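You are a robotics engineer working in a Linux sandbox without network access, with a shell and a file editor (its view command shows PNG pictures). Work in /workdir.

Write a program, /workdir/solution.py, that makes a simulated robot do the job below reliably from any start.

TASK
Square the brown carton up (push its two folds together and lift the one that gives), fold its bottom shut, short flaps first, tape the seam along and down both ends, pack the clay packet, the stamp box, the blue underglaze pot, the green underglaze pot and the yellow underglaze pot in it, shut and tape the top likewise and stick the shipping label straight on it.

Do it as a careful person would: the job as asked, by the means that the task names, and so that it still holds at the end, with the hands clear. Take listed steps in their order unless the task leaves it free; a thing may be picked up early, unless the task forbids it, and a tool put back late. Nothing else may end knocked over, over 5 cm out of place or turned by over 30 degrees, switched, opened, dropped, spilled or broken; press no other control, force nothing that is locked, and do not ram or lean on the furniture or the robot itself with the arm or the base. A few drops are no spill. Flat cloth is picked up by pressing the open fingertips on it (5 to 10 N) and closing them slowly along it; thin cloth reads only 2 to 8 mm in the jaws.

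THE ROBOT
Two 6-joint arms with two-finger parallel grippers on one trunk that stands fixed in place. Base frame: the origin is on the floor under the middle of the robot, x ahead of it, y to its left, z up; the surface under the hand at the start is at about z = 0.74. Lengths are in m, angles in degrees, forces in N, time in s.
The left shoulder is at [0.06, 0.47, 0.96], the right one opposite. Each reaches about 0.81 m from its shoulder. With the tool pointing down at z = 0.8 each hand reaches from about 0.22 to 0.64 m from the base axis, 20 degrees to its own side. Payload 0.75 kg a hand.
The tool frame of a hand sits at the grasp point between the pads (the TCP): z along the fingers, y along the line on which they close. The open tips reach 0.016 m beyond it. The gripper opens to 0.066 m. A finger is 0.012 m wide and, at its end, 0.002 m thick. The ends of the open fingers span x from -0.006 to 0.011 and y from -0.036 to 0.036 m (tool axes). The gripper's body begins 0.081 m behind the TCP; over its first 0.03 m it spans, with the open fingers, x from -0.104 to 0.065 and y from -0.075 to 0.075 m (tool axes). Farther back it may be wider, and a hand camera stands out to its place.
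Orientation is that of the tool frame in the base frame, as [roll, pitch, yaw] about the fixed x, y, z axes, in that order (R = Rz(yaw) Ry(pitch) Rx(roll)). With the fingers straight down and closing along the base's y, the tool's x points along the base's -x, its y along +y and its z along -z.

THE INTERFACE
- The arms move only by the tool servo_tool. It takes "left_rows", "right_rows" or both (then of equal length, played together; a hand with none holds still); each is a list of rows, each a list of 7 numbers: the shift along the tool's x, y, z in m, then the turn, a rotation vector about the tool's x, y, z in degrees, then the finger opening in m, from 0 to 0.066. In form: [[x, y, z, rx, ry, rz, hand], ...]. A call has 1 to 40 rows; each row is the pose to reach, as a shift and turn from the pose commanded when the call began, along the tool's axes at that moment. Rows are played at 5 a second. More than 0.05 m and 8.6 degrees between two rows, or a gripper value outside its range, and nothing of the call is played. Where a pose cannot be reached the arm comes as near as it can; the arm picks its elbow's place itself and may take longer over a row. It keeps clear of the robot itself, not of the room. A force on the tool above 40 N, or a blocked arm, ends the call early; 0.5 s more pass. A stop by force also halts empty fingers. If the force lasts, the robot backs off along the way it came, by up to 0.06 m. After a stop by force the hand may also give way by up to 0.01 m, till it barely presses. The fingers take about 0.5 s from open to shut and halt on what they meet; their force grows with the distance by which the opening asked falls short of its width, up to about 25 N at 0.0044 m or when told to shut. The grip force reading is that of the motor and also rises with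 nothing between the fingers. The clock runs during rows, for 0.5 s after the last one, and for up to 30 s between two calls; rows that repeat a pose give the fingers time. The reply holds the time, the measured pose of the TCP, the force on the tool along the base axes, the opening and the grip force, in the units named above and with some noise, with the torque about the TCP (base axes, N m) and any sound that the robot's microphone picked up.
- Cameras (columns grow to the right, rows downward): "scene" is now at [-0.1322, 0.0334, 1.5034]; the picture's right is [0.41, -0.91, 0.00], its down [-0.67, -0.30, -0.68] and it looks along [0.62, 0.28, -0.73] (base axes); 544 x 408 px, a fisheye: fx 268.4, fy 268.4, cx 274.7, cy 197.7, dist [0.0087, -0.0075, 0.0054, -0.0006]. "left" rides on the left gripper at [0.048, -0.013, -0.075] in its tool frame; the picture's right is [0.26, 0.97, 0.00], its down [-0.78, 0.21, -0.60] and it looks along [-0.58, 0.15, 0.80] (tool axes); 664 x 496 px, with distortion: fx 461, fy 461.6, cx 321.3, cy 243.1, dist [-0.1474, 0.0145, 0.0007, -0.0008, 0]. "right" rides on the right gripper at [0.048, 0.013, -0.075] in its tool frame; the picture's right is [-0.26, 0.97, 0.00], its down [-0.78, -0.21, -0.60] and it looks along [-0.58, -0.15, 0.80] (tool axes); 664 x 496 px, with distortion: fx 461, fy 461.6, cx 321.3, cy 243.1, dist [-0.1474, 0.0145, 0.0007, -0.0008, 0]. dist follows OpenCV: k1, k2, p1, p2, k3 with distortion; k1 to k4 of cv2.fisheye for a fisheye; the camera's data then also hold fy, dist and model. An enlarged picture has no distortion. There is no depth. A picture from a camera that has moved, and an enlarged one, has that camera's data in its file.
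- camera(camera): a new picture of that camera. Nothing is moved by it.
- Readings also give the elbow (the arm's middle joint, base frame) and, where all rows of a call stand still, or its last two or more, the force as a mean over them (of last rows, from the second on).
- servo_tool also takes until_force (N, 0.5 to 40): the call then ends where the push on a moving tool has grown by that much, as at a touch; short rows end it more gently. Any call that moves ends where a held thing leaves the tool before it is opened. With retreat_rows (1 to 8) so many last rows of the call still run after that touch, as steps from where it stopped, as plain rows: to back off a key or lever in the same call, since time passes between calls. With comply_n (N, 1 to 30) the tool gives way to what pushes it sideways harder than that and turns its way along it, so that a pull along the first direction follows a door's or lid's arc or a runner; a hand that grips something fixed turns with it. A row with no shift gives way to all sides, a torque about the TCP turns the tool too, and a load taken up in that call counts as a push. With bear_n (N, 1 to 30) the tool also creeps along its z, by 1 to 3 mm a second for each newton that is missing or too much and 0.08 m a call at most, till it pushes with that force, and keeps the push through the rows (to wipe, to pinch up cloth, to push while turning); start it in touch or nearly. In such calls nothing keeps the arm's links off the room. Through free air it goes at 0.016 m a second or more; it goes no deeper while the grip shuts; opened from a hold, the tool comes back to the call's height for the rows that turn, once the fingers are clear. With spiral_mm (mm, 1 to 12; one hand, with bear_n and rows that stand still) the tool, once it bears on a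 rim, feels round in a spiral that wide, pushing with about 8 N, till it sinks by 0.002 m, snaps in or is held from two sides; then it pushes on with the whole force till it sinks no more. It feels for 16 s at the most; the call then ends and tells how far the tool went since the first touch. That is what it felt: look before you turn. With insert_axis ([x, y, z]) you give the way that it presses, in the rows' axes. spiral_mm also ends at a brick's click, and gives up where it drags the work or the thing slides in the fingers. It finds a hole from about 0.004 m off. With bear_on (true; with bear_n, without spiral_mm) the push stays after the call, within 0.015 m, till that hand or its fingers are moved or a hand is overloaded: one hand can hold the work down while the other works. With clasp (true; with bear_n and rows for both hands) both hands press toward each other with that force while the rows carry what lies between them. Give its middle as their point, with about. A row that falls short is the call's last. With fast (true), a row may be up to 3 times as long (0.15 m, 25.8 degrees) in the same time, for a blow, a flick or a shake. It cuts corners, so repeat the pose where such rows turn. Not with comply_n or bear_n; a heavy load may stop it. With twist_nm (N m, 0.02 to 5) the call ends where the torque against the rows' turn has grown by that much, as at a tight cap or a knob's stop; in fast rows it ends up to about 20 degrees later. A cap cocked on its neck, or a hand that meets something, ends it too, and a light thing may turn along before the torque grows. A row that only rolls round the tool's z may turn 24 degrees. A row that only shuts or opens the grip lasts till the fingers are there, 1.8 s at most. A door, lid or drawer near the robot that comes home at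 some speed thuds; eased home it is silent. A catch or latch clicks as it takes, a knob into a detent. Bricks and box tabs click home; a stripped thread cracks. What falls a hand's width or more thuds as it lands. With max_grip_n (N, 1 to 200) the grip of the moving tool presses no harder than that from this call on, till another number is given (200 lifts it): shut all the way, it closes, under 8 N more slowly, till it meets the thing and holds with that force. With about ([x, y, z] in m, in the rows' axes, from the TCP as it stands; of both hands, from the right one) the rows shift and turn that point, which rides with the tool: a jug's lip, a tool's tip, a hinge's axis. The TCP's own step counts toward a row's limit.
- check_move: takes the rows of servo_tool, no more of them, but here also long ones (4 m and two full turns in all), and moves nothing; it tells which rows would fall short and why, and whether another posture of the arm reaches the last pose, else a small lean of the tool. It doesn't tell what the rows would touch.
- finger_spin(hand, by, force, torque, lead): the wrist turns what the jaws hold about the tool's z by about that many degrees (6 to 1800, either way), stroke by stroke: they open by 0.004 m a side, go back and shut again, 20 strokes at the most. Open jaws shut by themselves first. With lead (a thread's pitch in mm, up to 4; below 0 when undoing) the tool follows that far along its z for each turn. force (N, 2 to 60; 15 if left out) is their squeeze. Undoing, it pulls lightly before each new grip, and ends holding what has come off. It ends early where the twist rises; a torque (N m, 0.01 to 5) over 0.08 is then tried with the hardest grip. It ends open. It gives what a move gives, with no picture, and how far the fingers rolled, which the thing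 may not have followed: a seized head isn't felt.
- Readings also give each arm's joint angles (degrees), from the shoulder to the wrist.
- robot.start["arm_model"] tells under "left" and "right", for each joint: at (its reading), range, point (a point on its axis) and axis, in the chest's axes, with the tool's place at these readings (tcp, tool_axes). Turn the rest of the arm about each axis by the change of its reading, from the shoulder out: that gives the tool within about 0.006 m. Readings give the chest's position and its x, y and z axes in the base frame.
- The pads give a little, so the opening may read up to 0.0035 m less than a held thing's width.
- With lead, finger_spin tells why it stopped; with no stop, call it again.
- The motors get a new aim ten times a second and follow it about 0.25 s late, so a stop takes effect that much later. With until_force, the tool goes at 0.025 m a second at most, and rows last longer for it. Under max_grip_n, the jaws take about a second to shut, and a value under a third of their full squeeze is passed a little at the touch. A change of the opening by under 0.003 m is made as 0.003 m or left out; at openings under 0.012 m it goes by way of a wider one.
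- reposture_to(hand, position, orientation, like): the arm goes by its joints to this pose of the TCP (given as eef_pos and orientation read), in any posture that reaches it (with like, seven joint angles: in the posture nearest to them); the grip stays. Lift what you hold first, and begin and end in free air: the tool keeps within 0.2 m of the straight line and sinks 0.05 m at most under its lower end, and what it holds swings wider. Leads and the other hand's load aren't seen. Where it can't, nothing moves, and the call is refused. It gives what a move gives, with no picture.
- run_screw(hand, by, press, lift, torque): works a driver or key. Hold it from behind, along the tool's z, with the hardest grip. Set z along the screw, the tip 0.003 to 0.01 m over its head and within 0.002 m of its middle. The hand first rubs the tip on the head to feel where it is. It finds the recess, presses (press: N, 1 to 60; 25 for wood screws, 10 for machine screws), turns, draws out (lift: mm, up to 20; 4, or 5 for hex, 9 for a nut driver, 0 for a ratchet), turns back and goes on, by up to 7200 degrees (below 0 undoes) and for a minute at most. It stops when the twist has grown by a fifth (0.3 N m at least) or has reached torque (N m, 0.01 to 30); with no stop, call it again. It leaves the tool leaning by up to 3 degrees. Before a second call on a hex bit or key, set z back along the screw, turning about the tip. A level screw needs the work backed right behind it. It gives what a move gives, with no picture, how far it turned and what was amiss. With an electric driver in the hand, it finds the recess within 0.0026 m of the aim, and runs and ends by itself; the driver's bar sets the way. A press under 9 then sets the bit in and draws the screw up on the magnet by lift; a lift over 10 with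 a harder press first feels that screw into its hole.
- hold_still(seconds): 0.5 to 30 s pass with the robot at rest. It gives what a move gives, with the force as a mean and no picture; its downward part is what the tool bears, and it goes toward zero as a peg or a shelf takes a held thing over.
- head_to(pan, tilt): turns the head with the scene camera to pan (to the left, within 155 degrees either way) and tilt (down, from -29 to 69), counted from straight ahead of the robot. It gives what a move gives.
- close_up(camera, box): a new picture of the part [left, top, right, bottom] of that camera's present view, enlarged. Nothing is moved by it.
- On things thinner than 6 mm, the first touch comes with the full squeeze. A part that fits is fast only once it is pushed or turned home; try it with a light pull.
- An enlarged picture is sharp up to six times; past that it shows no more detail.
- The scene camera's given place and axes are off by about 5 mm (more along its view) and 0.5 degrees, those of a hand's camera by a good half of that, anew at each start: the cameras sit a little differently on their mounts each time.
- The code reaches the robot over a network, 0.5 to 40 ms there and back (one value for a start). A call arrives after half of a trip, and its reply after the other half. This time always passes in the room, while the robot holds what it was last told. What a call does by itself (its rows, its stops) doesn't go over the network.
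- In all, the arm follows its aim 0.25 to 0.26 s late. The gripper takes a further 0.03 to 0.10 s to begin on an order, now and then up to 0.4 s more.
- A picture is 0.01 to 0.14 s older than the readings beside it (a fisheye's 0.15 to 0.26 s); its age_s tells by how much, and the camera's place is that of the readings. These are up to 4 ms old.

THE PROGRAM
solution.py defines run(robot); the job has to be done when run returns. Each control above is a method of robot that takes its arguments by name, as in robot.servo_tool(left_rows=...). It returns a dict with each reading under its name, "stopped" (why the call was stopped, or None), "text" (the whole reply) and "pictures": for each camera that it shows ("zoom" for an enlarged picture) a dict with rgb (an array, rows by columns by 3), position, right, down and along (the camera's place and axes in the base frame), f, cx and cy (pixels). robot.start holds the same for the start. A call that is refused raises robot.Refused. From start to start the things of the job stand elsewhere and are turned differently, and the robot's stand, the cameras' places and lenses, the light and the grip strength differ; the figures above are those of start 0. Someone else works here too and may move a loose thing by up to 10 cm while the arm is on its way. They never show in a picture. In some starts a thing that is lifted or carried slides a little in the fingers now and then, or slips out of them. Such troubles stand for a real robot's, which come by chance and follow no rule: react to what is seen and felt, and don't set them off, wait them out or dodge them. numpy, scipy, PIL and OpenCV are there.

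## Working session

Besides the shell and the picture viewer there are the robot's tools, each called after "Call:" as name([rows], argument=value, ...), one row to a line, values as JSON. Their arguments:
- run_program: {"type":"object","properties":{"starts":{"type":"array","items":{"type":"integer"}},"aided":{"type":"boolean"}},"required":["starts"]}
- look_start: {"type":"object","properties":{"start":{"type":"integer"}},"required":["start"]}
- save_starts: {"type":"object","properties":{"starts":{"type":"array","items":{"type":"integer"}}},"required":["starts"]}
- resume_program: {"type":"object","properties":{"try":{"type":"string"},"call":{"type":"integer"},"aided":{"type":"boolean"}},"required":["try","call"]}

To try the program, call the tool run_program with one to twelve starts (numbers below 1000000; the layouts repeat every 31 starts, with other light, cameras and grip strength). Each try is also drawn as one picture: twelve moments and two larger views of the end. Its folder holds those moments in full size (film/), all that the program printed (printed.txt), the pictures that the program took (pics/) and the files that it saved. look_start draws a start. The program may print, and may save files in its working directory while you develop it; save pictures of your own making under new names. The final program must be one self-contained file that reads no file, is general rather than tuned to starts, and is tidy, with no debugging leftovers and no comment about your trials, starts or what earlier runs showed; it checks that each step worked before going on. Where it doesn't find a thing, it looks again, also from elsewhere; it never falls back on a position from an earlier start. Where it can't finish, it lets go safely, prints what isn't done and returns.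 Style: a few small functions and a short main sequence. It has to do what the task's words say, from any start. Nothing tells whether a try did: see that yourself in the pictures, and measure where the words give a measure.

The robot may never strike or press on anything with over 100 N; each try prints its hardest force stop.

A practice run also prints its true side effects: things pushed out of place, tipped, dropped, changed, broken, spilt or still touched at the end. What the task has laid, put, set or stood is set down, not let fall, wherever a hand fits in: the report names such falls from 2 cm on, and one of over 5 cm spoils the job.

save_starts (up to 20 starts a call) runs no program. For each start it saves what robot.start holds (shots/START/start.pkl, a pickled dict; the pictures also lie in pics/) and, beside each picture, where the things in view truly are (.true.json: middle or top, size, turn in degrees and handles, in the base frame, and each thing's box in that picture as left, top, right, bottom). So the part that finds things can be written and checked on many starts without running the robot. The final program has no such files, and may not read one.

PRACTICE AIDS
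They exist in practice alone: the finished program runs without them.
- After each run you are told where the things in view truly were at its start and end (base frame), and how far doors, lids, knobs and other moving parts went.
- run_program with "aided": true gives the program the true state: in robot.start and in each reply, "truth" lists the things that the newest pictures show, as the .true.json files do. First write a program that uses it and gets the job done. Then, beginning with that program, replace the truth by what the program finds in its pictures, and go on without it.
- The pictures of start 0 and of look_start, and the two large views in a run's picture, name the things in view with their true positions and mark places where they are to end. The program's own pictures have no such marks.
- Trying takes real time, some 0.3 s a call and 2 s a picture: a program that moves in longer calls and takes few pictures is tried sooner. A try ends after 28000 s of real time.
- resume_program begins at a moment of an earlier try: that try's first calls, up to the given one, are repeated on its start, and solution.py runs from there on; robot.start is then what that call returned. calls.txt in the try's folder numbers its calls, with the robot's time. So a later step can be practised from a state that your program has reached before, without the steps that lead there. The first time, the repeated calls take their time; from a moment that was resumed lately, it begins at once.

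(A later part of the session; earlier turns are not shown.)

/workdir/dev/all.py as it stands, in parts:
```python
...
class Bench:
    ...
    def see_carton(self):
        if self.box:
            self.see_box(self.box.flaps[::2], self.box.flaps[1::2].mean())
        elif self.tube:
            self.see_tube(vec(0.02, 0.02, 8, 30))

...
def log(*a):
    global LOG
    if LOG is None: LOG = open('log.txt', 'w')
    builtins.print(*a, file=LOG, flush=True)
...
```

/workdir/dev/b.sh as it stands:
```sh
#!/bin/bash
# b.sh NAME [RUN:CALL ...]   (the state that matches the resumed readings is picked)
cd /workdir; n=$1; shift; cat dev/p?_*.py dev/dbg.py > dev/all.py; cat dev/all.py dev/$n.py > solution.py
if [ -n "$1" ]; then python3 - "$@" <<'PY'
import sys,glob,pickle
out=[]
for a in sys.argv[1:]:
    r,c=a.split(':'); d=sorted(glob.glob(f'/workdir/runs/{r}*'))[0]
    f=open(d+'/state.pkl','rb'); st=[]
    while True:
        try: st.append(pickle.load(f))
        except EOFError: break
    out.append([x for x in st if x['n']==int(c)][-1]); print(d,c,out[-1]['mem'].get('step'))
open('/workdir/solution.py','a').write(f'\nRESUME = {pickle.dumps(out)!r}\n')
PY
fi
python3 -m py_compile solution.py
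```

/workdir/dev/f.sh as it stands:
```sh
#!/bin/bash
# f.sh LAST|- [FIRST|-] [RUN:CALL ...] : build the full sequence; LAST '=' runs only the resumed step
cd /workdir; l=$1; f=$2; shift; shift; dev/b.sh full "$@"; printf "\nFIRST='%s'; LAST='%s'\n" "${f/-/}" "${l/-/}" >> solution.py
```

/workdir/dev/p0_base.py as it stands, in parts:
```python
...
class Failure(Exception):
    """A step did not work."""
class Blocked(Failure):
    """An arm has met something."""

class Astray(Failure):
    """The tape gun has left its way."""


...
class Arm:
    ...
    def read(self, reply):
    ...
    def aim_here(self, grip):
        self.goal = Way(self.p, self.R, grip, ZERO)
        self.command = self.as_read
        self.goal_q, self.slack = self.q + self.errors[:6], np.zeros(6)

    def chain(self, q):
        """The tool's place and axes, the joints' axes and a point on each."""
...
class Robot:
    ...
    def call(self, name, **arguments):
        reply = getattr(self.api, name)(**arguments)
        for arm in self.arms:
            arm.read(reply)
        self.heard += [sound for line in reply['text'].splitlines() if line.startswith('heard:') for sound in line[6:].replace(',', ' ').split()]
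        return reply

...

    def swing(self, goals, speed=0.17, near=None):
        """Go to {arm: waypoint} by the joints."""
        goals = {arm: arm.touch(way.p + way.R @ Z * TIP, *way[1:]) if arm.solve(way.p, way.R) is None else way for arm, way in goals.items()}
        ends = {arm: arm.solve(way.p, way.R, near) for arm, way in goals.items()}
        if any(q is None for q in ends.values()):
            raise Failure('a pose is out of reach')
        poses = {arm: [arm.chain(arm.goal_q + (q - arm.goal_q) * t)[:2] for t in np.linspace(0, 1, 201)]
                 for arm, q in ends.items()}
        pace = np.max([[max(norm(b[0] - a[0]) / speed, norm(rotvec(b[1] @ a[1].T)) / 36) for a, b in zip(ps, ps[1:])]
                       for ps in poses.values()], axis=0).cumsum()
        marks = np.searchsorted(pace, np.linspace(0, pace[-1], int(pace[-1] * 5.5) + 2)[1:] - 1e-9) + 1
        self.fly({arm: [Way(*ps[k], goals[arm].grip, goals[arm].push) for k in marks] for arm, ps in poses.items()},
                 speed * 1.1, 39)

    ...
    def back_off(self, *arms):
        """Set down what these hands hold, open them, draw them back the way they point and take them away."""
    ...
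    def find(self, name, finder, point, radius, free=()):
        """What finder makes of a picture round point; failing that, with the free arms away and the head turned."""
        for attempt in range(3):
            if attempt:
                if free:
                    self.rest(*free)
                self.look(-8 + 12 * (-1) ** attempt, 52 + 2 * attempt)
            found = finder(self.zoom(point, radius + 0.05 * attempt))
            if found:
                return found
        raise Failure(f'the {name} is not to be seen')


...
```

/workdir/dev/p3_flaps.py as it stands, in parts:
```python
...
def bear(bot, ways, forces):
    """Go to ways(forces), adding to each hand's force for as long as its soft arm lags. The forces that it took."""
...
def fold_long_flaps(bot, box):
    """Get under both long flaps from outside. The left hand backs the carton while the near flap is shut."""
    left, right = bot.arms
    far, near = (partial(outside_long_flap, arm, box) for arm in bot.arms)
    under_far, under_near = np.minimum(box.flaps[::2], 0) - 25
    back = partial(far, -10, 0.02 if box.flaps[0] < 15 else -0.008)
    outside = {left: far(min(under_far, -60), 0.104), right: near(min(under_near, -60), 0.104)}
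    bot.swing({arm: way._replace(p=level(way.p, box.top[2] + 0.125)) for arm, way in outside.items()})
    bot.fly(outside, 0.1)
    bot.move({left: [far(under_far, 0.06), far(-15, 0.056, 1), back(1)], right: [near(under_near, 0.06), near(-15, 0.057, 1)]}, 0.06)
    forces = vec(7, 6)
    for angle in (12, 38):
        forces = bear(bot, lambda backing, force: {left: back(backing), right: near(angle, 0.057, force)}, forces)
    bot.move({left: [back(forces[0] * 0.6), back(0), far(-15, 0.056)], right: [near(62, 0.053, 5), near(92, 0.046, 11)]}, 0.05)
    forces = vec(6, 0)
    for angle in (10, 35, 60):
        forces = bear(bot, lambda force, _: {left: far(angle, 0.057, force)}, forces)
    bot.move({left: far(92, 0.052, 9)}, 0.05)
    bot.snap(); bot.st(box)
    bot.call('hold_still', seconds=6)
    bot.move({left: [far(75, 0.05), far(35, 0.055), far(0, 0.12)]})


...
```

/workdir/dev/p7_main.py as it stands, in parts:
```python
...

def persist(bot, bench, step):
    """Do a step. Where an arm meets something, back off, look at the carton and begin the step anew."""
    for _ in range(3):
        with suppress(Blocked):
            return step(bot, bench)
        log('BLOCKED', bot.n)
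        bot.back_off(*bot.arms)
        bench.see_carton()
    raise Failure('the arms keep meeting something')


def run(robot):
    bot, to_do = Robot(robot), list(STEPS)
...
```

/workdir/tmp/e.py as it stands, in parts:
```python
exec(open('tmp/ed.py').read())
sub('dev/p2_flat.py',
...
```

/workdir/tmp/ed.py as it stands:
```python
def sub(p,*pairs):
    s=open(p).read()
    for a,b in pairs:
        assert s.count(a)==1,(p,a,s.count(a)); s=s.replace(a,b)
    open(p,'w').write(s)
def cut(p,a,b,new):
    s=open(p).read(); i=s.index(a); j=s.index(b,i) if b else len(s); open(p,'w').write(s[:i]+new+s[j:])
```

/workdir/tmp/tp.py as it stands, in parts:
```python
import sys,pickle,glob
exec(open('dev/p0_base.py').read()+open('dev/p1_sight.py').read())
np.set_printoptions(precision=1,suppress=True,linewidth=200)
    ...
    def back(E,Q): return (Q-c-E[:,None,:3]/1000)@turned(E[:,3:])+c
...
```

Call:
resume_program(try="138_start124", call=569)

```text
start 124: the program ran to its end; ended at 1338 s after 37 calls; force stops 0; side effects: none; picture: runs/140_start124/film.png
truly, at the start (base frame, m): brown carton middle [0.505, -0.125, 0.742], turned -101.0 degrees; clay packet middle [0.501, 0.227, 0.759], turned 25.0 degrees; brown carton inside top [0.457, -0.115, 0.818], turned -101.0 degrees; stamp box middle [0.595, 0.136, 0.756], turned 179.0 degrees; blue underglaze pot middle [0.381, 0.132, 0.763], turned 164.0 degrees; green underglaze pot middle [0.59, 0.282, 0.763], turned 2.0 degrees; yellow underglaze pot middle [0.491, 0.107, 0.763], turned -40.0 degrees; shipping label middle [0.692, 0.205, 0.815], turned -115.0 degrees; brown carton front bottom flap middle [0.413, -0.107, 0.742], turned to 0.0 degrees (shut 90.0, open 0.0);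 brown carton left bottom flap middle [0.424, -0.073, 0.748], turned to 0.0 degrees (shut 90.0, open 0.0); brown carton back bottom flap middle [0.386, -0.255, 0.751], turned to 0.0 degrees (shut 90.0, open 0.0); brown carton left wall middle [0.512, -0.09, 0.748], turned to 2.0 degrees (shut 90.0, open 0.0); brown carton back wall middle [0.478, -0.272, 0.751], turned to 178.0 degrees (shut 90.0, open 0.0); brown carton left top flap middle [0.6, -0.107, 0.748], turned to 0.0 degrees (shut 90.0, open 0.0); brown carton front top flap middle [0.598, -0.142, 0.742], turned to 0.0 degrees (shut 90.0, open 0.0); brown carton back top flap middle [0.57, -0.289, 0.751], turned to 0.0 degrees (shut 90.0, open 0.0)
truly, at the end (base frame, m): brown carton middle [0.485, -0.048, 0.797], turned -41.0 degrees; shipping label middle [0.695, 0.202, 0.815], turned -113.0 degrees; middle mould piece middle [0.535, 0.613, 0.779], turned -98.0 degrees; brown carton back top flap middle [0.415, -0.14, 0.853], turned to 90.2 degrees (shut 90.0, open 0.0); middle mould piece middle [0.6, 0.528, 0.779], turned -85.0 degrees; brown carton back wall middle [0.39, -0.169, 0.797], turned to 92.5 degrees (shut 90.0, open 0.0); red wedge middle [0.525, 0.736, 0.797], turned -90.0 degrees
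truly, parts that move: brown carton front bottom flap turns from 90 (shut) to 0 (open) degrees: 0 at the start, 0 to 0 on the way, 0 at the end; brown carton left bottom flap turns from 90 (shut) to 0 (open) degrees: 0 at the start, 0 to 0 on the way, 0 at the end; brown carton back bottom flap turns from 90 (shut) to 0 (open) degrees: 0 at the start, 0 to 90 on the way, 90 at the end; brown carton left wall turns from 90 (shut) to 0 (open) degrees: 2 at the start, 2 to 87.5 on the way, 87.5 at the end; brown carton back wall turns from 90 (shut) to 0 (open) degrees: 178 at the start, 92.5 to 178 on the way, 92.5 at the end; brown carton left top flap turns from 90 (shut) to 0 (open) degrees: 0 at the start, 0 to 90.8 on the way, 90.8 at the end; brown carton front top flap turns from 90 (shut) to 0 (open) degrees: 0 at the start, 0 to 90.3 on the way, 90.3 at the end; brown carton back top flap turns from 90 (shut) to 0 (open) degrees: 0 at the start, 0 to 90.2 on the way, 90.2 at the end
```

```bash
cd /workdir; cat runs/140_start124/log.txt | cut -c1-400; cat runs/140_start124/printed.txt
```

```text
rp 3.7 3,39,77,-102,-60,5 L p626,268,940 e0,0,0 r0,0,0 f-7,0,1 w66 q4,40,77,-103,-60,2 | -5,-2,-11 None []
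  then L p628,270,943 e-3,0,-8 r0,1,0 f-2,0,0 w30 q4,40,77,-103,-61,3 |
rp 3.7 0,-22,109,0,94,0 L p302,469,1076 e0,0,0 r0,0,0 f4,-1,2 w30 q1,-21,108,-1,93,-2 | 2,-1,-4 None []
  then L p299,469,1079 e-1,-1,-1 r0,0,0 f4,0,3 w66 q1,-22,108,-1,93,-2 |
rp 3.5 5,33,84,-97,-51,4 L p624,267,949 e0,0,0 r0,0,0 f-6,0,1 w66 q5,34,85,-98,-52,2 | -5,-2,-12 None []
  then L p626,270,952 e-3,0,-9 r0,1,0 f-3,-1,-1 w30 q5,34,84,-98,-52,2 |
rp 3.4 0,-22,109,0,94,0 L p301,469,1076 e0,0,0 r0,0,0 f3,-1,1 w30 q0,-21,108,0,93,-3 | 1,-1,-4 None []
  then L p299,470,1080 e-1,0,0 r0,0,0 f1,0,-2 w66 q0,-22,108,-1,93,-2 |
0 L p631,269,943 e0,-1,-8 r0,1,0 f-6,0,0 w30 q4,40,76,-103,-60,3 |
0 L p297,472,1078 e-3,2,-2 r0,-1,-1 f4,-1,1 w66 q0,-23,110,0,92,-3 |
1 L p632,273,947 e1,3,-6 r0,1,0 f-7,1,0 w30 q3,40,76,-103,-61,3 |
1 L p299,469,1081 e-1,-1,1 r0,-1,-1 f3,-1,3 w66 q1,-23,109,-1,92,-2 |
2 L p632,273,949 e1,3,-7 r0,1,0 f-7,0,1 w30 q3,40,76,-103,-61,4 |
2 L p299,471,1082 e-1,1,2 r0,-1,0 f3,-1,2 w66 q0,-23,109,0,92,-3 |
3 L p631,272,951 e0,1,-7 r0,1,0 f-8,0,0 w30 q3,39,76,-104,-61,4 |
3 L p299,469,1081 e-1,-1,1 r0,-1,0 f4,-1,2 w66 q0,-23,109,0,92,-2 |
4 L p630,272,951 e-1,2,-8 r0,1,0 f-6,1,0 w30 q3,39,76,-103,-61,4 |
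4 L p301,471,1080 e1,1,0 r0,-1,0 f3,-2,2 w66 q0,-22,109,-1,92,-2 |
5 L p628,271,956 e-3,1,-5 r0,1,0 f-7,1,0 w30 q4,38,77,-104,-60,4 |
5 L p300,471,1080 e0,1,0 r0,-1,-1 f3,-1,3 w66 q0,-23,109,0,92,-3 |
6 L p630,272,957 e-1,1,-6 r0,1,0 f-7,0,0 w30 q3,38,76,-104,-61,5 |
6 L p298,471,1081 e-2,1,1 r0,-1,0 f4,0,1 w66 q0,-23,109,0,92,-3 |
7 L p632,270,961 e1,0,-5 r0,1,0 f-7,0,1 w30 q4,39,75,-104,-61,6 |
7 L p298,471,1079 e-2,1,-1 r0,-1,0 f4,0,2 w66 q0,-23,109,0,92,-3 |
8 L p632,271,961 e1,0,-6 r0,1,0 f-6,0,1 w30 q4,38,75,-104,-61,5 |
8 L p296,471,1081 e-4,1,1 r0,-1,0 f4,-1,2 w66 q0,-23,109,0,92,-2 |
9 L p631,269,964 e0,-1,-5 r0,1,0 f-7,1,0 w30 q4,38,75,-105,-61,6 |
9 L p300,473,1079 e0,3,-1 r0,-1,0 f3,-1,2 w66 q-1,-22,109,0,92,-3 |
10 L p632,273,964 e2,3,-7 r0,1,0 f-7,0,1 w30 q3,38,75,-105,-61,6 |
10 L p299,469,1081 e-1,-1,1 r0,-1,0 f3,-1,2 w66 q0,-23,109,0,92,-3 |
11 L p629,272,965 e-2,1,-8 r0,1,0 f-7,0,1 w30 q3,38,76,-104,-61,6 |
11 L p300,471,1080 e0,1,0 r0,-1,0 f4,0,2 w66 q0,-23,109,-1,92,-2 |
12 L p630,272,969 e-1,2,-7 r0,1,0 f-7,0,1 w30 q3,38,75,-105,-61,7 |
12 L p299,469,1080 e-1,-1,0 r0,-1,0 f3,-2,2 w66 q0,-23,109,0,92,-2 |
13 L p631,271,973 e0,0,-4 r0,1,0 f-8,1,0 w30 q4,37,75,-105,-61,7 |
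13 L p301,471,1080 e1,1,0 r0,-1,0 f4,-1,2 w66 q0,-22,109,-1,92,-3 |
```

```bash
cd /workdir; python3 - <<'E'
exec(open('tmp/ed.py').read())
sub('dev/p0_base.py',('''class Astray(Failure):''','''class Unseen(Failure):
    """A thing is not to be found in the pictures."""


class Astray(Failure):'''),
("        raise Failure(f'the {name} is not to be seen')","        raise Unseen(f'the {name} is not to be seen')"),
('''            raise Failure('a pose is out of reach')
''','''            raise Failure('a pose is out of reach')
        for arm, q in ends.items():
            if q[4] * arm.goal_q[4] < 0:
                self.flip_wrist(arm, q)
'''),
('''    def swing(self, goals,''','''    def flip_wrist(self, arm, q):
        """Rows can stall where the wrist is straight, so the robot goes to the angles q by its own joints."""
        readings = q - arm.errors[:6]
        p, R = arm.chain(readings)[:2]
        with suppress(self.api.Refused):
            reply = self.call('reposture_to', hand=arm.side, position=p.tolist(), orientation=Rotation.from_matrix(R).as_euler('xyz', degrees=True).tolist(), like=np.insert(readings, 2, 0).tolist())
            arm.aim_here(arm.goal.grip)
            if reply['stopped']:
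                raise Blocked('an arm met something on its way')
            arm.command = (p, R)

    def swing(self, goals,'''))
sub('dev/p3_flaps.py',('''        forces = bear(bot, lambda backing, force: {left: back(backing), right: near(angle, 0.057, force)}, forces)
''','''        forces = bear(bot, lambda backing, force: {left: back(backing), right: near(angle, 0.057, force)}, forces)
        forces[0] = max(forces[0], 7)
'''))
cut('dev/p7_main.py','def persist','def run','''def persist(bot, bench, step):
    """Do a step. Where an arm meets something or a thing is lost from sight, back off, look and begin anew."""
    for _ in range(2):
        with suppress(Blocked, Unseen):
            return step(bot, bench)
        log('BLOCKED', bot.n)
        bot.back_off(*bot.arms)
        bench.see_carton()
    return step(bot, bench)


''')
E
grep -n "except Failure\|suppress(Failure\|Unseen" dev/p?_*.py; cat dev/mockx.py | head -40; grep -n "def \|class " dev/mock.py
cat > dev/e61.py <<'E'
def main(b):
    b.quiet=True; B=b.bench
    b.back_off(*b.arms); B.see_carton(); persist(b,B,seal)
E
dev/b.sh e61 138_start127:205
```

```text
dev/p0_base.py:29:class Unseen(Failure):
dev/p0_base.py:385:        raise Unseen(f'the {name} is not to be seen')
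dev/p7_main.py:24:        with suppress(Blocked, Unseen):
dev/p7_main.py:41:        with suppress(Failure, robot.Refused):
def slide(bot,flat,goal,spots,f=S.__dict__.setdefault("slide0",S.slide_flat)): f(bot,flat,goal,spots); bot.bench.flat=goal
S.slide_flat=slide
def st(s,*a):
    s.bot.rest(*s.bot.arms); s.k=getattr(s,'k',0)+1; s.tube=s.tube._replace(angle=32 if s.k==1 else 89); return s.tube
S.Bench.see_tube=st; S.Bench.tube=S.Bench.box=None
def sb(s,l,h,free=None): s.bot.rest(*(s.bot.arms if free is None else free)); s.box=s.box._replace(flaps=np.array([l,h]*2)); return s.box
S.Bench.see_box=sb
S.rep=lambda *a:None





S.Roller.see_hanging=S.Roller.see_roller=lambda *a,**k:(0,0)
S.tape_shows=S.far_tape_shows=lambda *a:True
def go(s,*a,f=S.__dict__.setdefault('go0',S.Roller.go),**k): f(s,*a,**k); return ['rip']
S.Roller.go=go
S.Robot.st=lambda *a:None
S.far_view=lambda *a:None
def sb(s,l,h,free=None):
    s.bot.rest(*(s.bot.arms if free is None else free)); f,n=np.broadcast_to(l,2); s.box=s.box._replace(flaps=np.array([f,h,n,h])); return s.box
S.Bench.see_box=sb
S.Bench.see_label=lambda s:s.label
S.lab=lambda *a:None
S.Robot.truth=lambda s:{'shipping label':{'centre':s.bench.box.top+s.bench.box.s*.03}} if s.mem.get('step')=='label' else {}
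def tg(bot,*a,f=S.__dict__.setdefault('tg0',S.tape)):
    r=S.Arm.read
    def rd(s,x): r(s,x); s.width=.025
    S.Arm.read=rd
    try: f(bot,*a); return True
    finally: S.Arm.read=r
S.tape=tg
S.Roller.follow=lambda s,a,p,k=0: s.go((a,.012,p,1,9))
S.find_held_label=lambda p,c,y:S.Place(c,y-6)
S.check_label=lambda bot,box:None
S.find_tube=lambda *a:None
S.Roller.hangs_well=lambda s:True
S.Roller.seen_off=lambda *a,**k:S.ZERO

S.STEPS=((S.STEPS[0][0],lambda bot,bench:[(bot.swing({a:S.viewpoint(a,v,np.mean([S.top_of(g) for g in bench.goods.values()],axis=0))},.22) if v else bot.rest(a)) for a in bot.arms for v in (*S.VIEWS[a.side],0)]),)+S.STEPS[1:]
6:class Api:
7:    def __init__(s,n):
14:    def reply(s):
20:    def servo_tool(s,**kw):
35:    def __getattr__(s,n): return lambda **kw:s.reply()
36:def where():
38:def patch(l):
40:    def init(s,bot):
45:    def comp(s,way): s.compensate0(way); return way.p,way.R
/workdir/runs/138_start127 205 long
```

Call:
resume_program(try="138_start127", call=205, aided=true)

```text
start 127: the program ran to its end; ended at 622 s after 101 calls; force stops 0; side effects: none; picture: runs/141_start127/film.png
truly, at the start (base frame, m): clay packet middle [0.554, 0.242, 0.759], turned -22.0 degrees; brown carton inside top [0.351, -0.183, 0.818], turned -11.0 degrees; stamp box middle [0.425, 0.062, 0.756], turned -95.0 degrees; blue underglaze pot middle [0.548, 0.125, 0.763], turned 167.0 degrees; green underglaze pot middle [0.381, 0.168, 0.763], turned 168.0 degrees; yellow underglaze pot middle [0.31, 0.076, 0.763], turned -85.0 degrees; shipping label middle [0.629, 0.1, 0.815], turned -88.0 degrees; brown carton left wall middle [0.326, -0.127, 0.748], turned to 2.0 degrees (shut 90.0, open 0.0); brown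 carton left bottom flap middle [0.309, -0.216, 0.748], turned to 0.0 degrees (shut 90.0, open 0.0); brown carton front bottom flap middle [0.343, -0.226, 0.742], turned to 0.0 degrees (shut 90.0, open 0.0); brown carton back wall middle [0.508, -0.163, 0.751], turned to 178.0 degrees (shut 90.0, open 0.0); brown carton back bottom flap middle [0.49, -0.255, 0.751], turned to 0.0 degrees (shut 90.0, open 0.0); brown carton left top flap middle [0.344, -0.039, 0.748], turned to 0.0 degrees (shut 90.0, open 0.0); brown carton front top flap middle [0.379, -0.042, 0.742], turned to 0.0 degrees (shut 90.0, open 0.0); brown carton back top flap middle [0.526, -0.071, 0.751], turned to 0.0 degrees (shut 90.0, open 0.0); label feeder middle [0.655, 0.101, 0.777], turned -88.0 degrees
truly, at the end (base frame, m): brown carton middle [0.347, -0.138, 0.871], turned -43.0 degrees; clay packet middle [0.361, 0.451, 0.759], turned 89.0 degrees; brown carton inside top [0.4, -0.082, 0.921], turned -43.0 degrees; stamp box middle [0.285, 0.362, 0.756], turned -91.0 degrees; blue underglaze pot middle [0.357, 0.362, 0.763], turned 168.0 degrees; green underglaze pot middle [0.282, 0.54, 0.763], turned 168.0 degrees; yellow underglaze pot middle [0.282, 0.453, 0.763], turned -85.0 degrees; shipping label middle [0.629, 0.1, 0.815], turned -88.0 degrees; brown carton right wall middle [0.484, -0.161, 0.871], turned to 87.4 degrees (shut 90.0, open 0.0); brown carton right bottom flap middle [0.457, -0.134, 0.92], turned to 95.3 degrees (shut 90.0, open 0.0); brown carton right top flap middle [0.484, -0.161, 0.782], turned to 0.0 degrees (shut 90.0, open 0.0); brown carton back bottom flap middle [0.431, -0.059, 0.927], turned to 90.4 degrees (shut 90.0, open 0.0); brown carton front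 bottom flap middle [0.373, -0.11, 0.927], turned to 90.3 degrees (shut 90.0, open 0.0); brown carton back wall middle [0.457, -0.031, 0.871], turned to 92.6 degrees (shut 90.0, open 0.0); leaflet middle [0.778, -0.199, 0.873], turned -88.0 degrees; brown carton left bottom flap middle [0.348, -0.035, 0.921], turned to 92.8 degrees (shut 90.0, open 0.0)
truly, parts that move: brown carton left wall turns from 90 (shut) to 0 (open) degrees: 2 at the start, 2 to 135 on the way, 87.4 at the end; brown carton left bottom flap turns from 90 (shut) to 0 (open) degrees: 0 at the start, -1.3 to 152.4 on the way, 92.8 at the end; brown carton front bottom flap turns from 90 (shut) to 0 (open) degrees: 0 at the start, -32.3 to 90.4 on the way, 90.3 at the end; brown carton back wall turns from 90 (shut) to 0 (open) degrees: 178 at the start, 45 to 178 on the way, 92.6 at the end; brown carton back bottom flap turns from 90 (shut) to 0 (open) degrees: 0 at the start, -35.9 to 90.5 on the way, 90.4 at the end; brown carton left top flap turns from 90 (shut) to 0 (open) degrees: 0 at the start, 0 to 0.4 on the way, 0.3 at the end; brown carton front top flap turns from 90 (shut) to 0 (open) degrees: 0 at the start, -7.6 to 3.8 on the way, 1.7 at the end; brown carton back top flap turns from 90 (shut) to 0 (open) degrees: 0 at the start, -0.1 to 6.4 on the way, 2 at the end
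```

```bash
cd /workdir; grep -v "^[0-9-]*,[0-9-]* [0-9,-]* pv\|seen" runs/141_start127/log.txt | cut -c1-200 | head -60; cat runs/141_start127/printed.txt
```

```text
   score 0.092 24,96,4,91
208 box 415,-74,927 136 skew -3 err -3,-4 1,-1 24,96,4,91 fb=3 rb=95
7,6 -14,1 l:119,-13,-53 r:-105,-12,-53 L11,65,-8 e-12,-8,1 R2,-71,53 e-1,-1,-4 bb=25 bt=0 fb=16 lb=92 lw=87 rb=95
7,6 -11,-2 l:119,-10,-53 r:-105,-9,-53 L10,68,-8 e-10,-6,1 R1,-48,41 e-2,-2,-7 bb=25 bt=2 fb=42 lb=92 lw=87 rb=95
6,0 -25,0 l:119,-7,-56 r:-105,-5,-56 L12,46,52 e-19,-15,-5 R0,-31,5 e-2,-1,1 bb=28 fb=90 ft=0 lb=92 lw=87 rb=95
3,1 -3,0 l:119,-7,-56 r:-105,-5,-56 L11,44,48 e-3,0,-2 R0,-31,5 e-2,-1,1 bb=32 fb=90 ft=0 lb=92 lw=87 rb=95
2,1 11,0 l:119,-7,-56 r:-105,-5,-56 L10,39,40 e8,8,6 R0,-31,5 e-2,-1,1 bb=43 fb=90 ft=0 lb=92 lw=87 rb=95
5,1 7,0 l:119,-7,-56 r:-105,-5,-56 L10,37,37 e6,6,3 R0,-31,5 e-1,-1,1 bb=48 fb=90 ft=0 lb=92 lw=87 rb=95
 l:119,-7,-56 r:-105,-5,-56 L10,32,9 e7,7,4 R0,-31,5 e-1,-1,1 bb=90 bt=6 fb=90 lb=92 lw=87 rb=95
   score 0.112 52,88,89,82
229 box 406,-78,927 133 skew -3 err 0,-5 0,0 52,88,89,82 bb=52 bt=6 fb=90 lb=92 rb=95
   score 0.09 97,98,93,93
235 box 404,-79,927 133 skew -3 err 0,-4 0,0 97,98,93,93 bb=90 bt=4 fb=90 lb=93 rb=95
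   gun 490,-546,769 9 0,0,0 0
   gun score 0.71 -36,-28,-8
   ! 253 persist>seal>tape>roll_tape>roll_up_far_end>go>gets_through heard: rip
   ! 254 persist>seal>tape>roll_tape>roll_up_far_end>go>gets_through heard: rip
   patch score 0.72
   ! 260 persist>seal>tape>roll_tape>roll_along_seam>land>go>gets_through heard: rip
   sunk -0.0001
   ! 261 persist>seal>tape>roll_tape>roll_along_seam>follow>go>gets_through heard: rip
   patch score 0.72
   ! 263 persist>seal>tape>roll_tape>roll_along_seam>follow>go>gets_through heard: rip
   patch score 0.71
   ! 265 persist>seal>tape>roll_tape>roll_along_seam>follow>go>gets_through heard: rip
   patch score 0.78
   ! 268 persist>seal>tape>roll_tape>roll_along_seam>follow>go>gets_through heard: rip
   patch score 0.83
   ! 270 persist>seal>tape>roll_tape>roll_along_seam>follow>go>gets_through heard: rip
   patch score 0.82
   ! 272 persist>seal>tape>roll_tape>roll_along_seam>go>gets_through heard: rip, rip
   patch score 1.0
   ! 284 persist>seal>tape>roll_tape>roll_down_near_end>go>gets_through heard: rip
   ! 287 persist>seal>tape>roll_tape>roll_down_near_end>go>gets_through heard: snap
   strip True
   back 6,1,0 0
   score 0.088 95,96,90,91
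303 box 403,-88,927 136 skew -3 err 1,-4 -1,0 95,96,90,91 fb=90 rb=95
   shows 26,23,20,16,14,16,24,29,30,28 22,21,22,21
   far 3,35,33
```

```bash
cd /workdir; dev/f.sh - -
```

```text
(no output)
```

Call:
run_program(starts=[129,130,131,132,133,134,135,136,137,138,139,140], aided=true)

```text
start 129: the program ran to its end; ended at 1444 s after 722 calls; force stops 0; side effects: none; picture: runs/142_start129/film.png
truly, at the start (base frame, m): brown carton middle [0.388, -0.106, 0.742], turned -81.0 degrees; clay packet middle [0.54, 0.319, 0.759], turned -61.0 degrees; brown carton inside top [0.339, -0.114, 0.818], turned -81.0 degrees; stamp box middle [0.465, 0.139, 0.756], turned -99.0 degrees; blue underglaze pot middle [0.369, 0.176, 0.763], turned -87.0 degrees; green underglaze pot middle [0.318, 0.311, 0.763], turned 55.0 degrees; yellow underglaze pot middle [0.404, 0.058, 0.763], turned -6.0 degrees; shipping label middle [0.574, 0.175, 0.815], turned -92.0 degrees; brown carton left bottom flap middle [0.294, -0.086, 0.748], turned to 0.0 degrees (shut 90.0, open 0.0); brown carton front bottom flap middle [0.295, -0.121, 0.742], turned to 0.0 degrees (shut 90.0, open 0.0); brown carton left wall middle [0.382, -0.071, 0.748], turned to 2.0 degrees (shut 90.0, open 0.0); brown carton back bottom flap middle [0.32, -0.269, 0.751], turned to 0.0 degrees (shut 90.0, open 0.0); brown carton left top flap middle [0.471, -0.057, 0.748], turned to 0.0 degrees (shut 90.0, open 0.0); brown carton front top flap middle [0.481, -0.091, 0.742], turned to 0.0 degrees (shut 90.0, open 0.0); brown carton back wall middle [0.412, -0.254, 0.751], turned to 178.0 degrees (shut 90.0, open 0.0); brown carton back top flap middle [0.505, -0.239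, 0.751], turned to 0.0 degrees (shut 90.0, open 0.0)
truly, at the end (base frame, m): brown carton middle [0.446, -0.039, 0.797], turned -37.0 degrees; yellow underglaze pot middle [0.391, -0.084, 0.768], turned 46.0 degrees; shipping label middle [0.417, -0.087, 0.855], turned -128.0 degrees; red tape gun middle [0.452, -0.476, 0.769], turned 9.0 degrees; middle mould piece middle [0.5, 0.579, 0.779], turned -85.0 degrees; middle mould piece middle [0.435, 0.664, 0.779], turned -98.0 degrees; brown carton back top flap middle [0.381, -0.135, 0.853], turned to 90.1 degrees (shut 90.0, open 0.0); brown carton back wall middle [0.358, -0.165, 0.797], turned to 92.5 degrees (shut 90.0, open 0.0); brown carton right top flap middle [0.459, -0.148, 0.849], turned to 90.5 degrees (shut 90.0, open 0.0); pressure block middle [0.545, 0.665, 0.775], turned -86.0 degrees; red wedge middle [0.425, 0.786, 0.797], turned -90.0 degrees
truly, parts that move: brown carton left bottom flap turns from 90 (shut) to 0 (open) degrees: 0 at the start, -2.3 to 153.9 on the way, 89.7 at the end; brown carton front bottom flap turns from 90 (shut) to 0 (open) degrees: 0 at the start, -31.1 to 90.4 on the way, 90 at the end; brown carton left wall turns from 90 (shut) to 0 (open) degrees: 2 at the start, 2 to 135 on the way, 87.5 at the end; brown carton back bottom flap turns from 90 (shut) to 0 (open) degrees: 0 at the start, -35.3 to 90.5 on the way, 90 at the end; brown carton left top flap turns from 90 (shut) to 0 (open) degrees: 0 at the start, -84.5 to 155.4 on the way, 93.6 at the end; brown carton front top flap turns from 90 (shut) to 0 (open) degrees: 0 at the start, -118.4 to 90.4 on the way, 90.4 at the end; brown carton back wall turns from 90 (shut) to 0 (open) degrees: 178 at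 the start, 45 to 178 on the way, 92.5 at the end; brown carton back top flap turns from 90 (shut) to 0 (open) degrees: 0 at the start, -32.9 to 90.4 on the way, 90.1 at the end

start 130: the program ran to its end; ended at 8 s after 10 calls; force stops 0; side effects: none; picture: runs/142_start130/film.png
truly, at the start (base frame, m): brown carton middle [0.409, -0.134, 0.742], turned -70.0 degrees; clay packet middle [0.486, 0.181, 0.759], turned -129.0 degrees; brown carton inside top [0.362, -0.15, 0.818], turned -70.0 degrees; stamp box middle [0.43, 0.047, 0.756], turned -86.0 degrees; blue underglaze pot middle [0.298, 0.126, 0.763], turned 48.0 degrees; green underglaze pot middle [0.39, 0.123, 0.763], turned -71.0 degrees; yellow underglaze pot middle [0.332, 0.046, 0.763], turned 60.0 degrees; shipping label middle [0.587, 0.101, 0.815], turned -87.0 degrees; brown carton left bottom flap middle [0.312, -0.131, 0.748], turned to 0.0 degrees (shut 90.0, open 0.0); brown carton front bottom flap middle [0.32, -0.165, 0.742], turned to 0.0 degrees (shut 90.0, open 0.0); brown carton left wall middle [0.397, -0.101, 0.748], turned to 2.0 degrees (shut 90.0, open 0.0); brown carton back bottom flap middle [0.371, -0.306, 0.751], turned to 0.0 degrees (shut 90.0, open 0.0); brown carton left top flap middle [0.481, -0.07, 0.748], turned to 0.0 degrees (shut 90.0, open 0.0); brown carton back wall middle [0.459, -0.275, 0.751], turned to 178.0 degrees (shut 90.0, open 0.0); brown carton front top flap middle [0.497, -0.102, 0.742], turned to 0.0 degrees (shut 90.0, open 0.0); brown carton back top flap middle [0.547, -0.243, 0.751], turned to 0.0 degrees (shut 90.0, open 0.0)
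truly, at the end (base frame, m): brown carton middle [0.409, -0.134, 0.742], turned -70.0 degrees; clay packet middle [0.486, 0.181, 0.759], turned -129.0 degrees; brown carton inside top [0.362, -0.15, 0.818], turned -70.0 degrees; stamp box middle [0.43, 0.047, 0.756], turned -86.0 degrees; blue underglaze pot middle [0.298, 0.126, 0.763], turned 48.0 degrees; green underglaze pot middle [0.39, 0.123, 0.763], turned -71.0 degrees; yellow underglaze pot middle [0.332, 0.046, 0.763], turned 60.0 degrees; shipping label middle [0.587, 0.101, 0.815], turned -87.0 degrees; middle mould piece middle [0.435, 0.564, 0.779], turned -98.0 degrees; middle mould piece middle [0.5, 0.479, 0.779], turned -85.0 degrees; red tape gun middle [0.484, -0.499, 0.769], turned 12.0 degrees; red wedge middle [0.425, 0.686, 0.797], turned -90.0 degrees; brown carton back bottom flap middle [0.371, -0.306, 0.751], turned to 0.0 degrees (shut 90.0, open 0.0); pressure block middle [0.545, 0.565, 0.775], turned -86.0 degrees; brown carton back wall middle [0.459, -0.275, 0.751], turned to 178.0 degrees (shut 90.0, open 0.0); slip funnel middle [0.425, 0.737, 0.769], turned -90.0 degrees
truly, parts that move: brown carton left bottom flap turns from 90 (shut) to 0 (open) degrees: 0 at the start, 0 to 0 on the way, 0 at the end; brown carton front bottom flap turns from 90 (shut) to 0 (open) degrees: 0 at the start, 0 to 0 on the way, 0 at the end; brown carton left wall turns from 90 (shut) to 0 (open) degrees: 2 at the start, 2 to 2 on the way, 2 at the end; brown carton back bottom flap turns from 90 (shut) to 0 (open) degrees: 0 at the start, 0 to 0 on the way, 0 at the end; brown carton left top flap turns from 90 (shut) to 0 (open) degrees: 0 at the start, 0 to 0 on the way, 0 at the end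; brown carton back wall turns from 90 (shut) to 0 (open) degrees: 178 at the start, 178 to 178 on the way, 178 at the end; brown carton front top flap turns from 90 (shut) to 0 (open) degrees: 0 at the start, 0 to 0 on the way, 0 at the end; brown carton back top flap turns from 90 (shut) to 0 (open) degrees: 0 at the start, 0 to 0 on the way, 0 at the end

start 131: the program ran to its end; ended at 1345 s after 671 calls; force stops 0; side effects: none; picture: runs/142_start131/film.png
truly, at the start (base frame, m): brown carton middle [0.389, -0.074, 0.742], turned -76.0 degrees; clay packet middle [0.452, 0.282, 0.759], turned 64.0 degrees; brown carton inside top [0.341, -0.086, 0.818], turned -76.0 degrees; stamp box middle [0.468, 0.152, 0.756], turned 127.0 degrees; blue underglaze pot middle [0.366, 0.25, 0.763], turned 90.0 degrees; green underglaze pot middle [0.338, 0.159, 0.763], turned 139.0 degrees; yellow underglaze pot middle [0.324, 0.318, 0.763], turned -26.0 degrees; shipping label middle [0.59, 0.271, 0.815], turned -68.0 degrees; brown carton left bottom flap middle [0.294, -0.061, 0.748], turned to 0.0 degrees (shut 90.0, open 0.0); brown carton front bottom flap middle [0.298, -0.096, 0.742], turned to 0.0 degrees (shut 90.0, open 0.0); brown carton left wall middle [0.381, -0.04, 0.748], turned to 2.0 degrees (shut 90.0, open 0.0); brown carton left top flap middle [0.468, -0.019, 0.748], turned to 0.0 degrees (shut 90.0, open 0.0); brown carton front top flap middle [0.48, -0.052, 0.742], turned to 0.0 degrees (shut 90.0, open 0.0); brown carton back bottom flap middle [0.333, -0.242, 0.751], turned to 0.0 degrees (shut 90.0, open 0.0); brown carton back wall middle [0.424, -0.22, 0.751], turned to 178.0 degrees (shut 90.0, open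 0.0); label feeder middle [0.614, 0.281, 0.777], turned -68.0 degrees
truly, at the end (base frame, m): brown carton middle [0.434, -0.044, 0.797], turned -38.0 degrees; yellow underglaze pot middle [0.378, -0.094, 0.766], turned 28.0 degrees; shipping label middle [0.411, -0.086, 0.855], turned -129.0 degrees; middle mould piece middle [0.5, 0.579, 0.779], turned -85.0 degrees; red tape gun middle [0.497, -0.425, 0.769], turned -8.0 degrees; middle mould piece middle [0.435, 0.664, 0.779], turned -98.0 degrees; brown carton back top flap middle [0.367, -0.138, 0.853], turned to 90.1 degrees (shut 90.0, open 0.0); brown carton back wall middle [0.344, -0.168, 0.797], turned to 92.5 degrees (shut 90.0, open 0.0); brown carton right top flap middle [0.446, -0.153, 0.849], turned to 90.7 degrees (shut 90.0, open 0.0); pressure block middle [0.545, 0.665, 0.775], turned -86.0 degrees; brown carton right wall middle [0.477, -0.176, 0.797], turned to 87.5 degrees (shut 90.0, open 0.0); red wedge middle [0.425, 0.786, 0.797], turned -90.0 degrees
truly, parts that move: brown carton left bottom flap turns from 90 (shut) to 0 (open) degrees: 0 at the start, -1.2 to 155.3 on the way, 89.7 at the end; brown carton front bottom flap turns from 90 (shut) to 0 (open) degrees: 0 at the start, -31.3 to 90.6 on the way, 90 at the end; brown carton left wall turns from 90 (shut) to 0 (open) degrees: 2 at the start, 2 to 135 on the way, 87.5 at the end; brown carton left top flap turns from 90 (shut) to 0 (open) degrees: 0 at the start, -85.1 to 155.9 on the way, 93.9 at the end; brown carton front top flap turns from 90 (shut) to 0 (open) degrees: 0 at the start, -127.9 to 90.4 on the way, 90.4 at the end; brown carton back bottom flap turns from 90 (shut) to 0 (open) degrees: 0 at the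 start, -31 to 90.5 on the way, 90 at the end; brown carton back wall turns from 90 (shut) to 0 (open) degrees: 178 at the start, 45 to 178 on the way, 92.5 at the end; brown carton back top flap turns from 90 (shut) to 0 (open) degrees: 0 at the start, -30.7 to 90.6 on the way, 90.1 at the end

start 132: the program ran to its end; ended at 1114 s after 555 calls; force stops 0; side effects: none; picture: runs/142_start132/film.png
truly, at the start (base frame, m): brown carton middle [0.425, -0.153, 0.742], turned -90.0 degrees; clay packet middle [0.395, 0.248, 0.759], turned 107.0 degrees; brown carton inside top [0.375, -0.153, 0.818], turned -90.0 degrees; stamp box middle [0.462, 0.027, 0.756], turned 105.0 degrees; blue underglaze pot middle [0.387, 0.128, 0.763], turned -87.0 degrees; green underglaze pot middle [0.322, 0.17, 0.763], turned 30.0 degrees; yellow underglaze pot middle [0.499, 0.186, 0.763], turned -138.0 degrees; shipping label middle [0.585, 0.092, 0.815], turned -90.0 degrees; brown carton left bottom flap middle [0.335, -0.118, 0.748], turned to 0.0 degrees (shut 90.0, open 0.0); brown carton front bottom flap middle [0.331, -0.153, 0.742], turned to 0.0 degrees (shut 90.0, open 0.0); brown carton left wall middle [0.425, -0.118, 0.748], turned to 2.0 degrees (shut 90.0, open 0.0); brown carton back bottom flap middle [0.331, -0.303, 0.751], turned to 0.0 degrees (shut 90.0, open 0.0); brown carton back wall middle [0.425, -0.303, 0.751], turned to 178.0 degrees (shut 90.0, open 0.0); brown carton left top flap middle [0.515, -0.118, 0.748], turned to 0.0 degrees (shut 90.0, open 0.0); label feeder middle [0.611, 0.092, 0.777], turned -90.0 degrees; brown carton front top flap middle [0.519, -0.153, 0.742], turned to 0.0 degrees (shut 90.0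, open 0.0)
truly, at the end (base frame, m): brown carton middle [0.435, -0.045, 0.797], turned -40.0 degrees; yellow underglaze pot middle [0.373, -0.091, 0.768], turned -90.0 degrees; shipping label middle [0.407, -0.085, 0.855], turned -131.0 degrees; middle mould piece middle [0.435, 0.563, 0.779], turned -98.0 degrees; middle mould piece middle [0.5, 0.478, 0.779], turned -85.0 degrees; red wedge middle [0.425, 0.686, 0.797], turned -90.0 degrees; red tape gun middle [0.48, -0.54, 0.769], turned 10.0 degrees; pressure block middle [0.545, 0.565, 0.775], turned -86.0 degrees; brown carton back top flap middle [0.365, -0.137, 0.853], turned to 90.3 degrees (shut 90.0, open 0.0); brown carton right top flap middle [0.443, -0.154, 0.849], turned to 90.8 degrees (shut 90.0, open 0.0); brown carton back wall middle [0.341, -0.166, 0.797], turned to 92.6 degrees (shut 90.0, open 0.0); slip funnel middle [0.425, 0.737, 0.769], turned -90.0 degrees; brown carton right wall middle [0.473, -0.178, 0.797], turned to 87.4 degrees (shut 90.0, open 0.0)
truly, parts that move: brown carton left bottom flap turns from 90 (shut) to 0 (open) degrees: 0 at the start, -2.1 to 153.7 on the way, 89.7 at the end; brown carton front bottom flap turns from 90 (shut) to 0 (open) degrees: 0 at the start, -33.5 to 90.4 on the way, 90 at the end; brown carton left wall turns from 90 (shut) to 0 (open) degrees: 2 at the start, 2 to 135 on the way, 87.4 at the end; brown carton back bottom flap turns from 90 (shut) to 0 (open) degrees: 0 at the start, -32.7 to 90.5 on the way, 90 at the end; brown carton back wall turns from 90 (shut) to 0 (open) degrees: 178 at the start, 45 to 178 on the way, 92.6 at the end; brown carton left top flap turns from 90 (shut) to 0 (open) degrees: 0 at the start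, -85.2 to 156.1 on the way, 94.1 at the end; brown carton front top flap turns from 90 (shut) to 0 (open) degrees: 0 at the start, -124.6 to 90.4 on the way, 90.4 at the end; brown carton right bottom flap turns from 90 (shut) to 0 (open) degrees: -0 at the start, -0 to 160.1 on the way, 89.7 at the end

start 133: the program ran to its end; ended at 8 s after 10 calls; force stops 0; side effects: none; picture: runs/142_start133/film.png
truly, at the start (base frame, m): brown carton middle [0.363, -0.195, 0.742], turned -86.0 degrees; clay packet middle [0.446, 0.2, 0.759], turned 29.0 degrees; brown carton inside top [0.314, -0.198, 0.818], turned -86.0 degrees; stamp box middle [0.42, -0.003, 0.756], turned 84.0 degrees; blue underglaze pot middle [0.304, 0.158, 0.763], turned 99.0 degrees; green underglaze pot middle [0.534, -0.096, 0.763], turned 158.0 degrees; yellow underglaze pot middle [0.318, 0.009, 0.763], turned -107.0 degrees; shipping label middle [0.624, 0.099, 0.815], turned -82.0 degrees; brown carton left wall middle [0.361, -0.16, 0.748], turned to 2.0 degrees (shut 90.0, open 0.0); brown carton left bottom flap middle [0.271, -0.166, 0.748], turned to 0.0 degrees (shut 90.0, open 0.0); brown carton front bottom flap middle [0.27, -0.201, 0.742], turned to 0.0 degrees (shut 90.0, open 0.0); brown carton left top flap middle [0.451, -0.154, 0.748], turned to 0.0 degrees (shut 90.0, open 0.0); brown carton back wall middle [0.373, -0.344, 0.751], turned to 178.0 degrees (shut 90.0, open 0.0); brown carton front top flap middle [0.457, -0.188, 0.742], turned to 0.0 degrees (shut 90.0, open 0.0); brown carton back bottom flap middle [0.28, -0.35, 0.751], turned to 0.0 degrees (shut 90.0, open 0.0); brown carton back top flap middle [0.467, -0.338, 0.751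], turned to 0.0 degrees (shut 90.0, open 0.0)
truly, at the end (base frame, m): brown carton middle [0.363, -0.195, 0.742], turned -86.0 degrees; clay packet middle [0.446, 0.2, 0.759], turned 29.0 degrees; brown carton inside top [0.314, -0.198, 0.818], turned -86.0 degrees; stamp box middle [0.42, -0.003, 0.756], turned 84.0 degrees; blue underglaze pot middle [0.304, 0.158, 0.763], turned 99.0 degrees; green underglaze pot middle [0.534, -0.096, 0.763], turned 158.0 degrees; yellow underglaze pot middle [0.318, 0.009, 0.763], turned -107.0 degrees; shipping label middle [0.624, 0.099, 0.815], turned -82.0 degrees; middle mould piece middle [0.435, 0.563, 0.779], turned -98.0 degrees; brown carton back bottom flap middle [0.28, -0.35, 0.751], turned to 0.0 degrees (shut 90.0, open 0.0); brown carton back wall middle [0.373, -0.344, 0.751], turned to 178.0 degrees (shut 90.0, open 0.0); middle mould piece middle [0.5, 0.478, 0.779], turned -85.0 degrees; red tape gun middle [0.468, -0.524, 0.769], turned 12.0 degrees; red wedge middle [0.425, 0.686, 0.797], turned -90.0 degrees; brown carton back top flap middle [0.467, -0.338, 0.751], turned to 0.0 degrees (shut 90.0, open 0.0); pressure block middle [0.545, 0.565, 0.775], turned -86.0 degrees
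truly, parts that move: brown carton left wall turns from 90 (shut) to 0 (open) degrees: 2 at the start, 2 to 2 on the way, 2 at the end; brown carton left bottom flap turns from 90 (shut) to 0 (open) degrees: 0 at the start, 0 to 0 on the way, 0 at the end; brown carton front bottom flap turns from 90 (shut) to 0 (open) degrees: 0 at the start, 0 to 0 on the way, 0 at the end; brown carton left top flap turns from 90 (shut) to 0 (open) degrees: 0 at the start, 0 to 0 on the way, 0 at the end; brown carton back wall turns from 90 (shut) to 0 (open) degrees: 178 at the start, 178 to 178 on the way, 178 at the end; brown carton front top flap turns from 90 (shut) to 0 (open) degrees: 0 at the start, 0 to 0 on the way, 0 at the end; brown carton back bottom flap turns from 90 (shut) to 0 (open) degrees: 0 at the start, 0 to 0 on the way, 0 at the end; brown carton back top flap turns from 90 (shut) to 0 (open) degrees: 0 at the start, 0 to 0 on the way, 0 at the end

start 134: the program ran to its end; ended at 1119 s after 558 calls; force stops 0; side effects: none; picture: runs/142_start134/film.png
truly, at the start (base frame, m): brown carton middle [0.422, -0.139, 0.742], turned -128.0 degrees; clay packet middle [0.365, 0.276, 0.759], turned 114.0 degrees; brown carton inside top [0.383, -0.109, 0.818], turned -128.0 degrees; stamp box middle [0.312, 0.163, 0.756], turned 78.0 degrees; blue underglaze pot middle [0.515, 0.279, 0.763], turned 109.0 degrees; green underglaze pot middle [0.315, 0.089, 0.763], turned 162.0 degrees; yellow underglaze pot middle [0.276, 0.25, 0.763], turned 6.0 degrees; shipping label middle [0.546, 0.134, 0.815], turned -116.0 degrees; brown carton left bottom flap middle [0.373, -0.056, 0.748], turned to 0.0 degrees (shut 90.0,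 open 0.0); brown carton front bottom flap middle [0.348, -0.081, 0.742], turned to 0.0 degrees (shut 90.0, open 0.0); brown carton left wall middle [0.444, -0.111, 0.748], turned to 2.0 degrees (shut 90.0, open 0.0); middle mould piece middle [0.45, 0.528, 0.779], turned -85.0 degrees; brown carton back bottom flap middle [0.256, -0.2, 0.751], turned to 0.0 degrees (shut 90.0, open 0.0); brown carton back wall middle [0.33, -0.257, 0.751], turned to 178.0 degrees (shut 90.0, open 0.0); label feeder middle [0.569, 0.122, 0.777], turned -116.0 degrees; brown carton left top flap middle [0.515, -0.167, 0.748], turned to 0.0 degrees (shut 90.0, open 0.0)
truly, at the end (base frame, m): brown carton middle [0.43, -0.043, 0.797], turned -40.0 degrees; yellow underglaze pot middle [0.369, -0.091, 0.768], turned 60.0 degrees; shipping label middle [0.408, -0.08, 0.855], turned -130.0 degrees; middle mould piece middle [0.45, 0.528, 0.779], turned -85.0 degrees; middle mould piece middle [0.385, 0.613, 0.779], turned -98.0 degrees; red tape gun middle [0.454, -0.512, 0.769], turned -21.0 degrees; pressure block middle [0.495, 0.615, 0.775], turned -86.0 degrees; red wedge middle [0.375, 0.736, 0.797], turned -90.0 degrees; brown carton back top flap middle [0.361, -0.136, 0.853], turned to 90.3 degrees (shut 90.0, open 0.0); brown carton right top flap middle [0.439, -0.153, 0.849], turned to 90.6 degrees (shut 90.0, open 0.0); brown carton back wall middle [0.337, -0.166, 0.797], turned to 92.6 degrees (shut 90.0, open 0.0); brown carton right wall middle [0.469, -0.176, 0.797], turned to 87.4 degrees (shut 90.0, open 0.0); slip funnel middle [0.375, 0.787, 0.769], turned -90.0 degrees
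truly, parts that move: brown carton left bottom flap turns from 90 (shut) to 0 (open) degrees: 0 at the start, -1.3 to 155.2 on the way, 89.7 at the end; brown carton front bottom flap turns from 90 (shut) to 0 (open) degrees: 0 at the start, -29.7 to 90.5 on the way, 90 at the end; brown carton left wall turns from 90 (shut) to 0 (open) degrees: 2 at the start, 2 to 135 on the way, 87.4 at the end; brown carton back bottom flap turns from 90 (shut) to 0 (open) degrees: 0 at the start, -30 to 90.5 on the way, 90 at the end; brown carton back wall turns from 90 (shut) to 0 (open) degrees: 178 at the start, 45 to 178 on the way, 92.6 at the end; brown carton left top flap turns from 90 (shut) to 0 (open) degrees: 0 at the start, -84.9 to 155.9 on the way, 93.3 at the end; brown carton front top flap turns from 90 (shut) to 0 (open) degrees: 0 at the start, -118.2 to 90.4 on the way, 90.4 at the end; brown carton back top flap turns from 90 (shut) to 0 (open) degrees: 0 at the start, -29.6 to 90.5 on the way, 90.3 at the end

start 135: the program ran to its end; ended at 1279 s after 622 calls; force stops 0; side effects: none; picture: runs/142_start135/film.png
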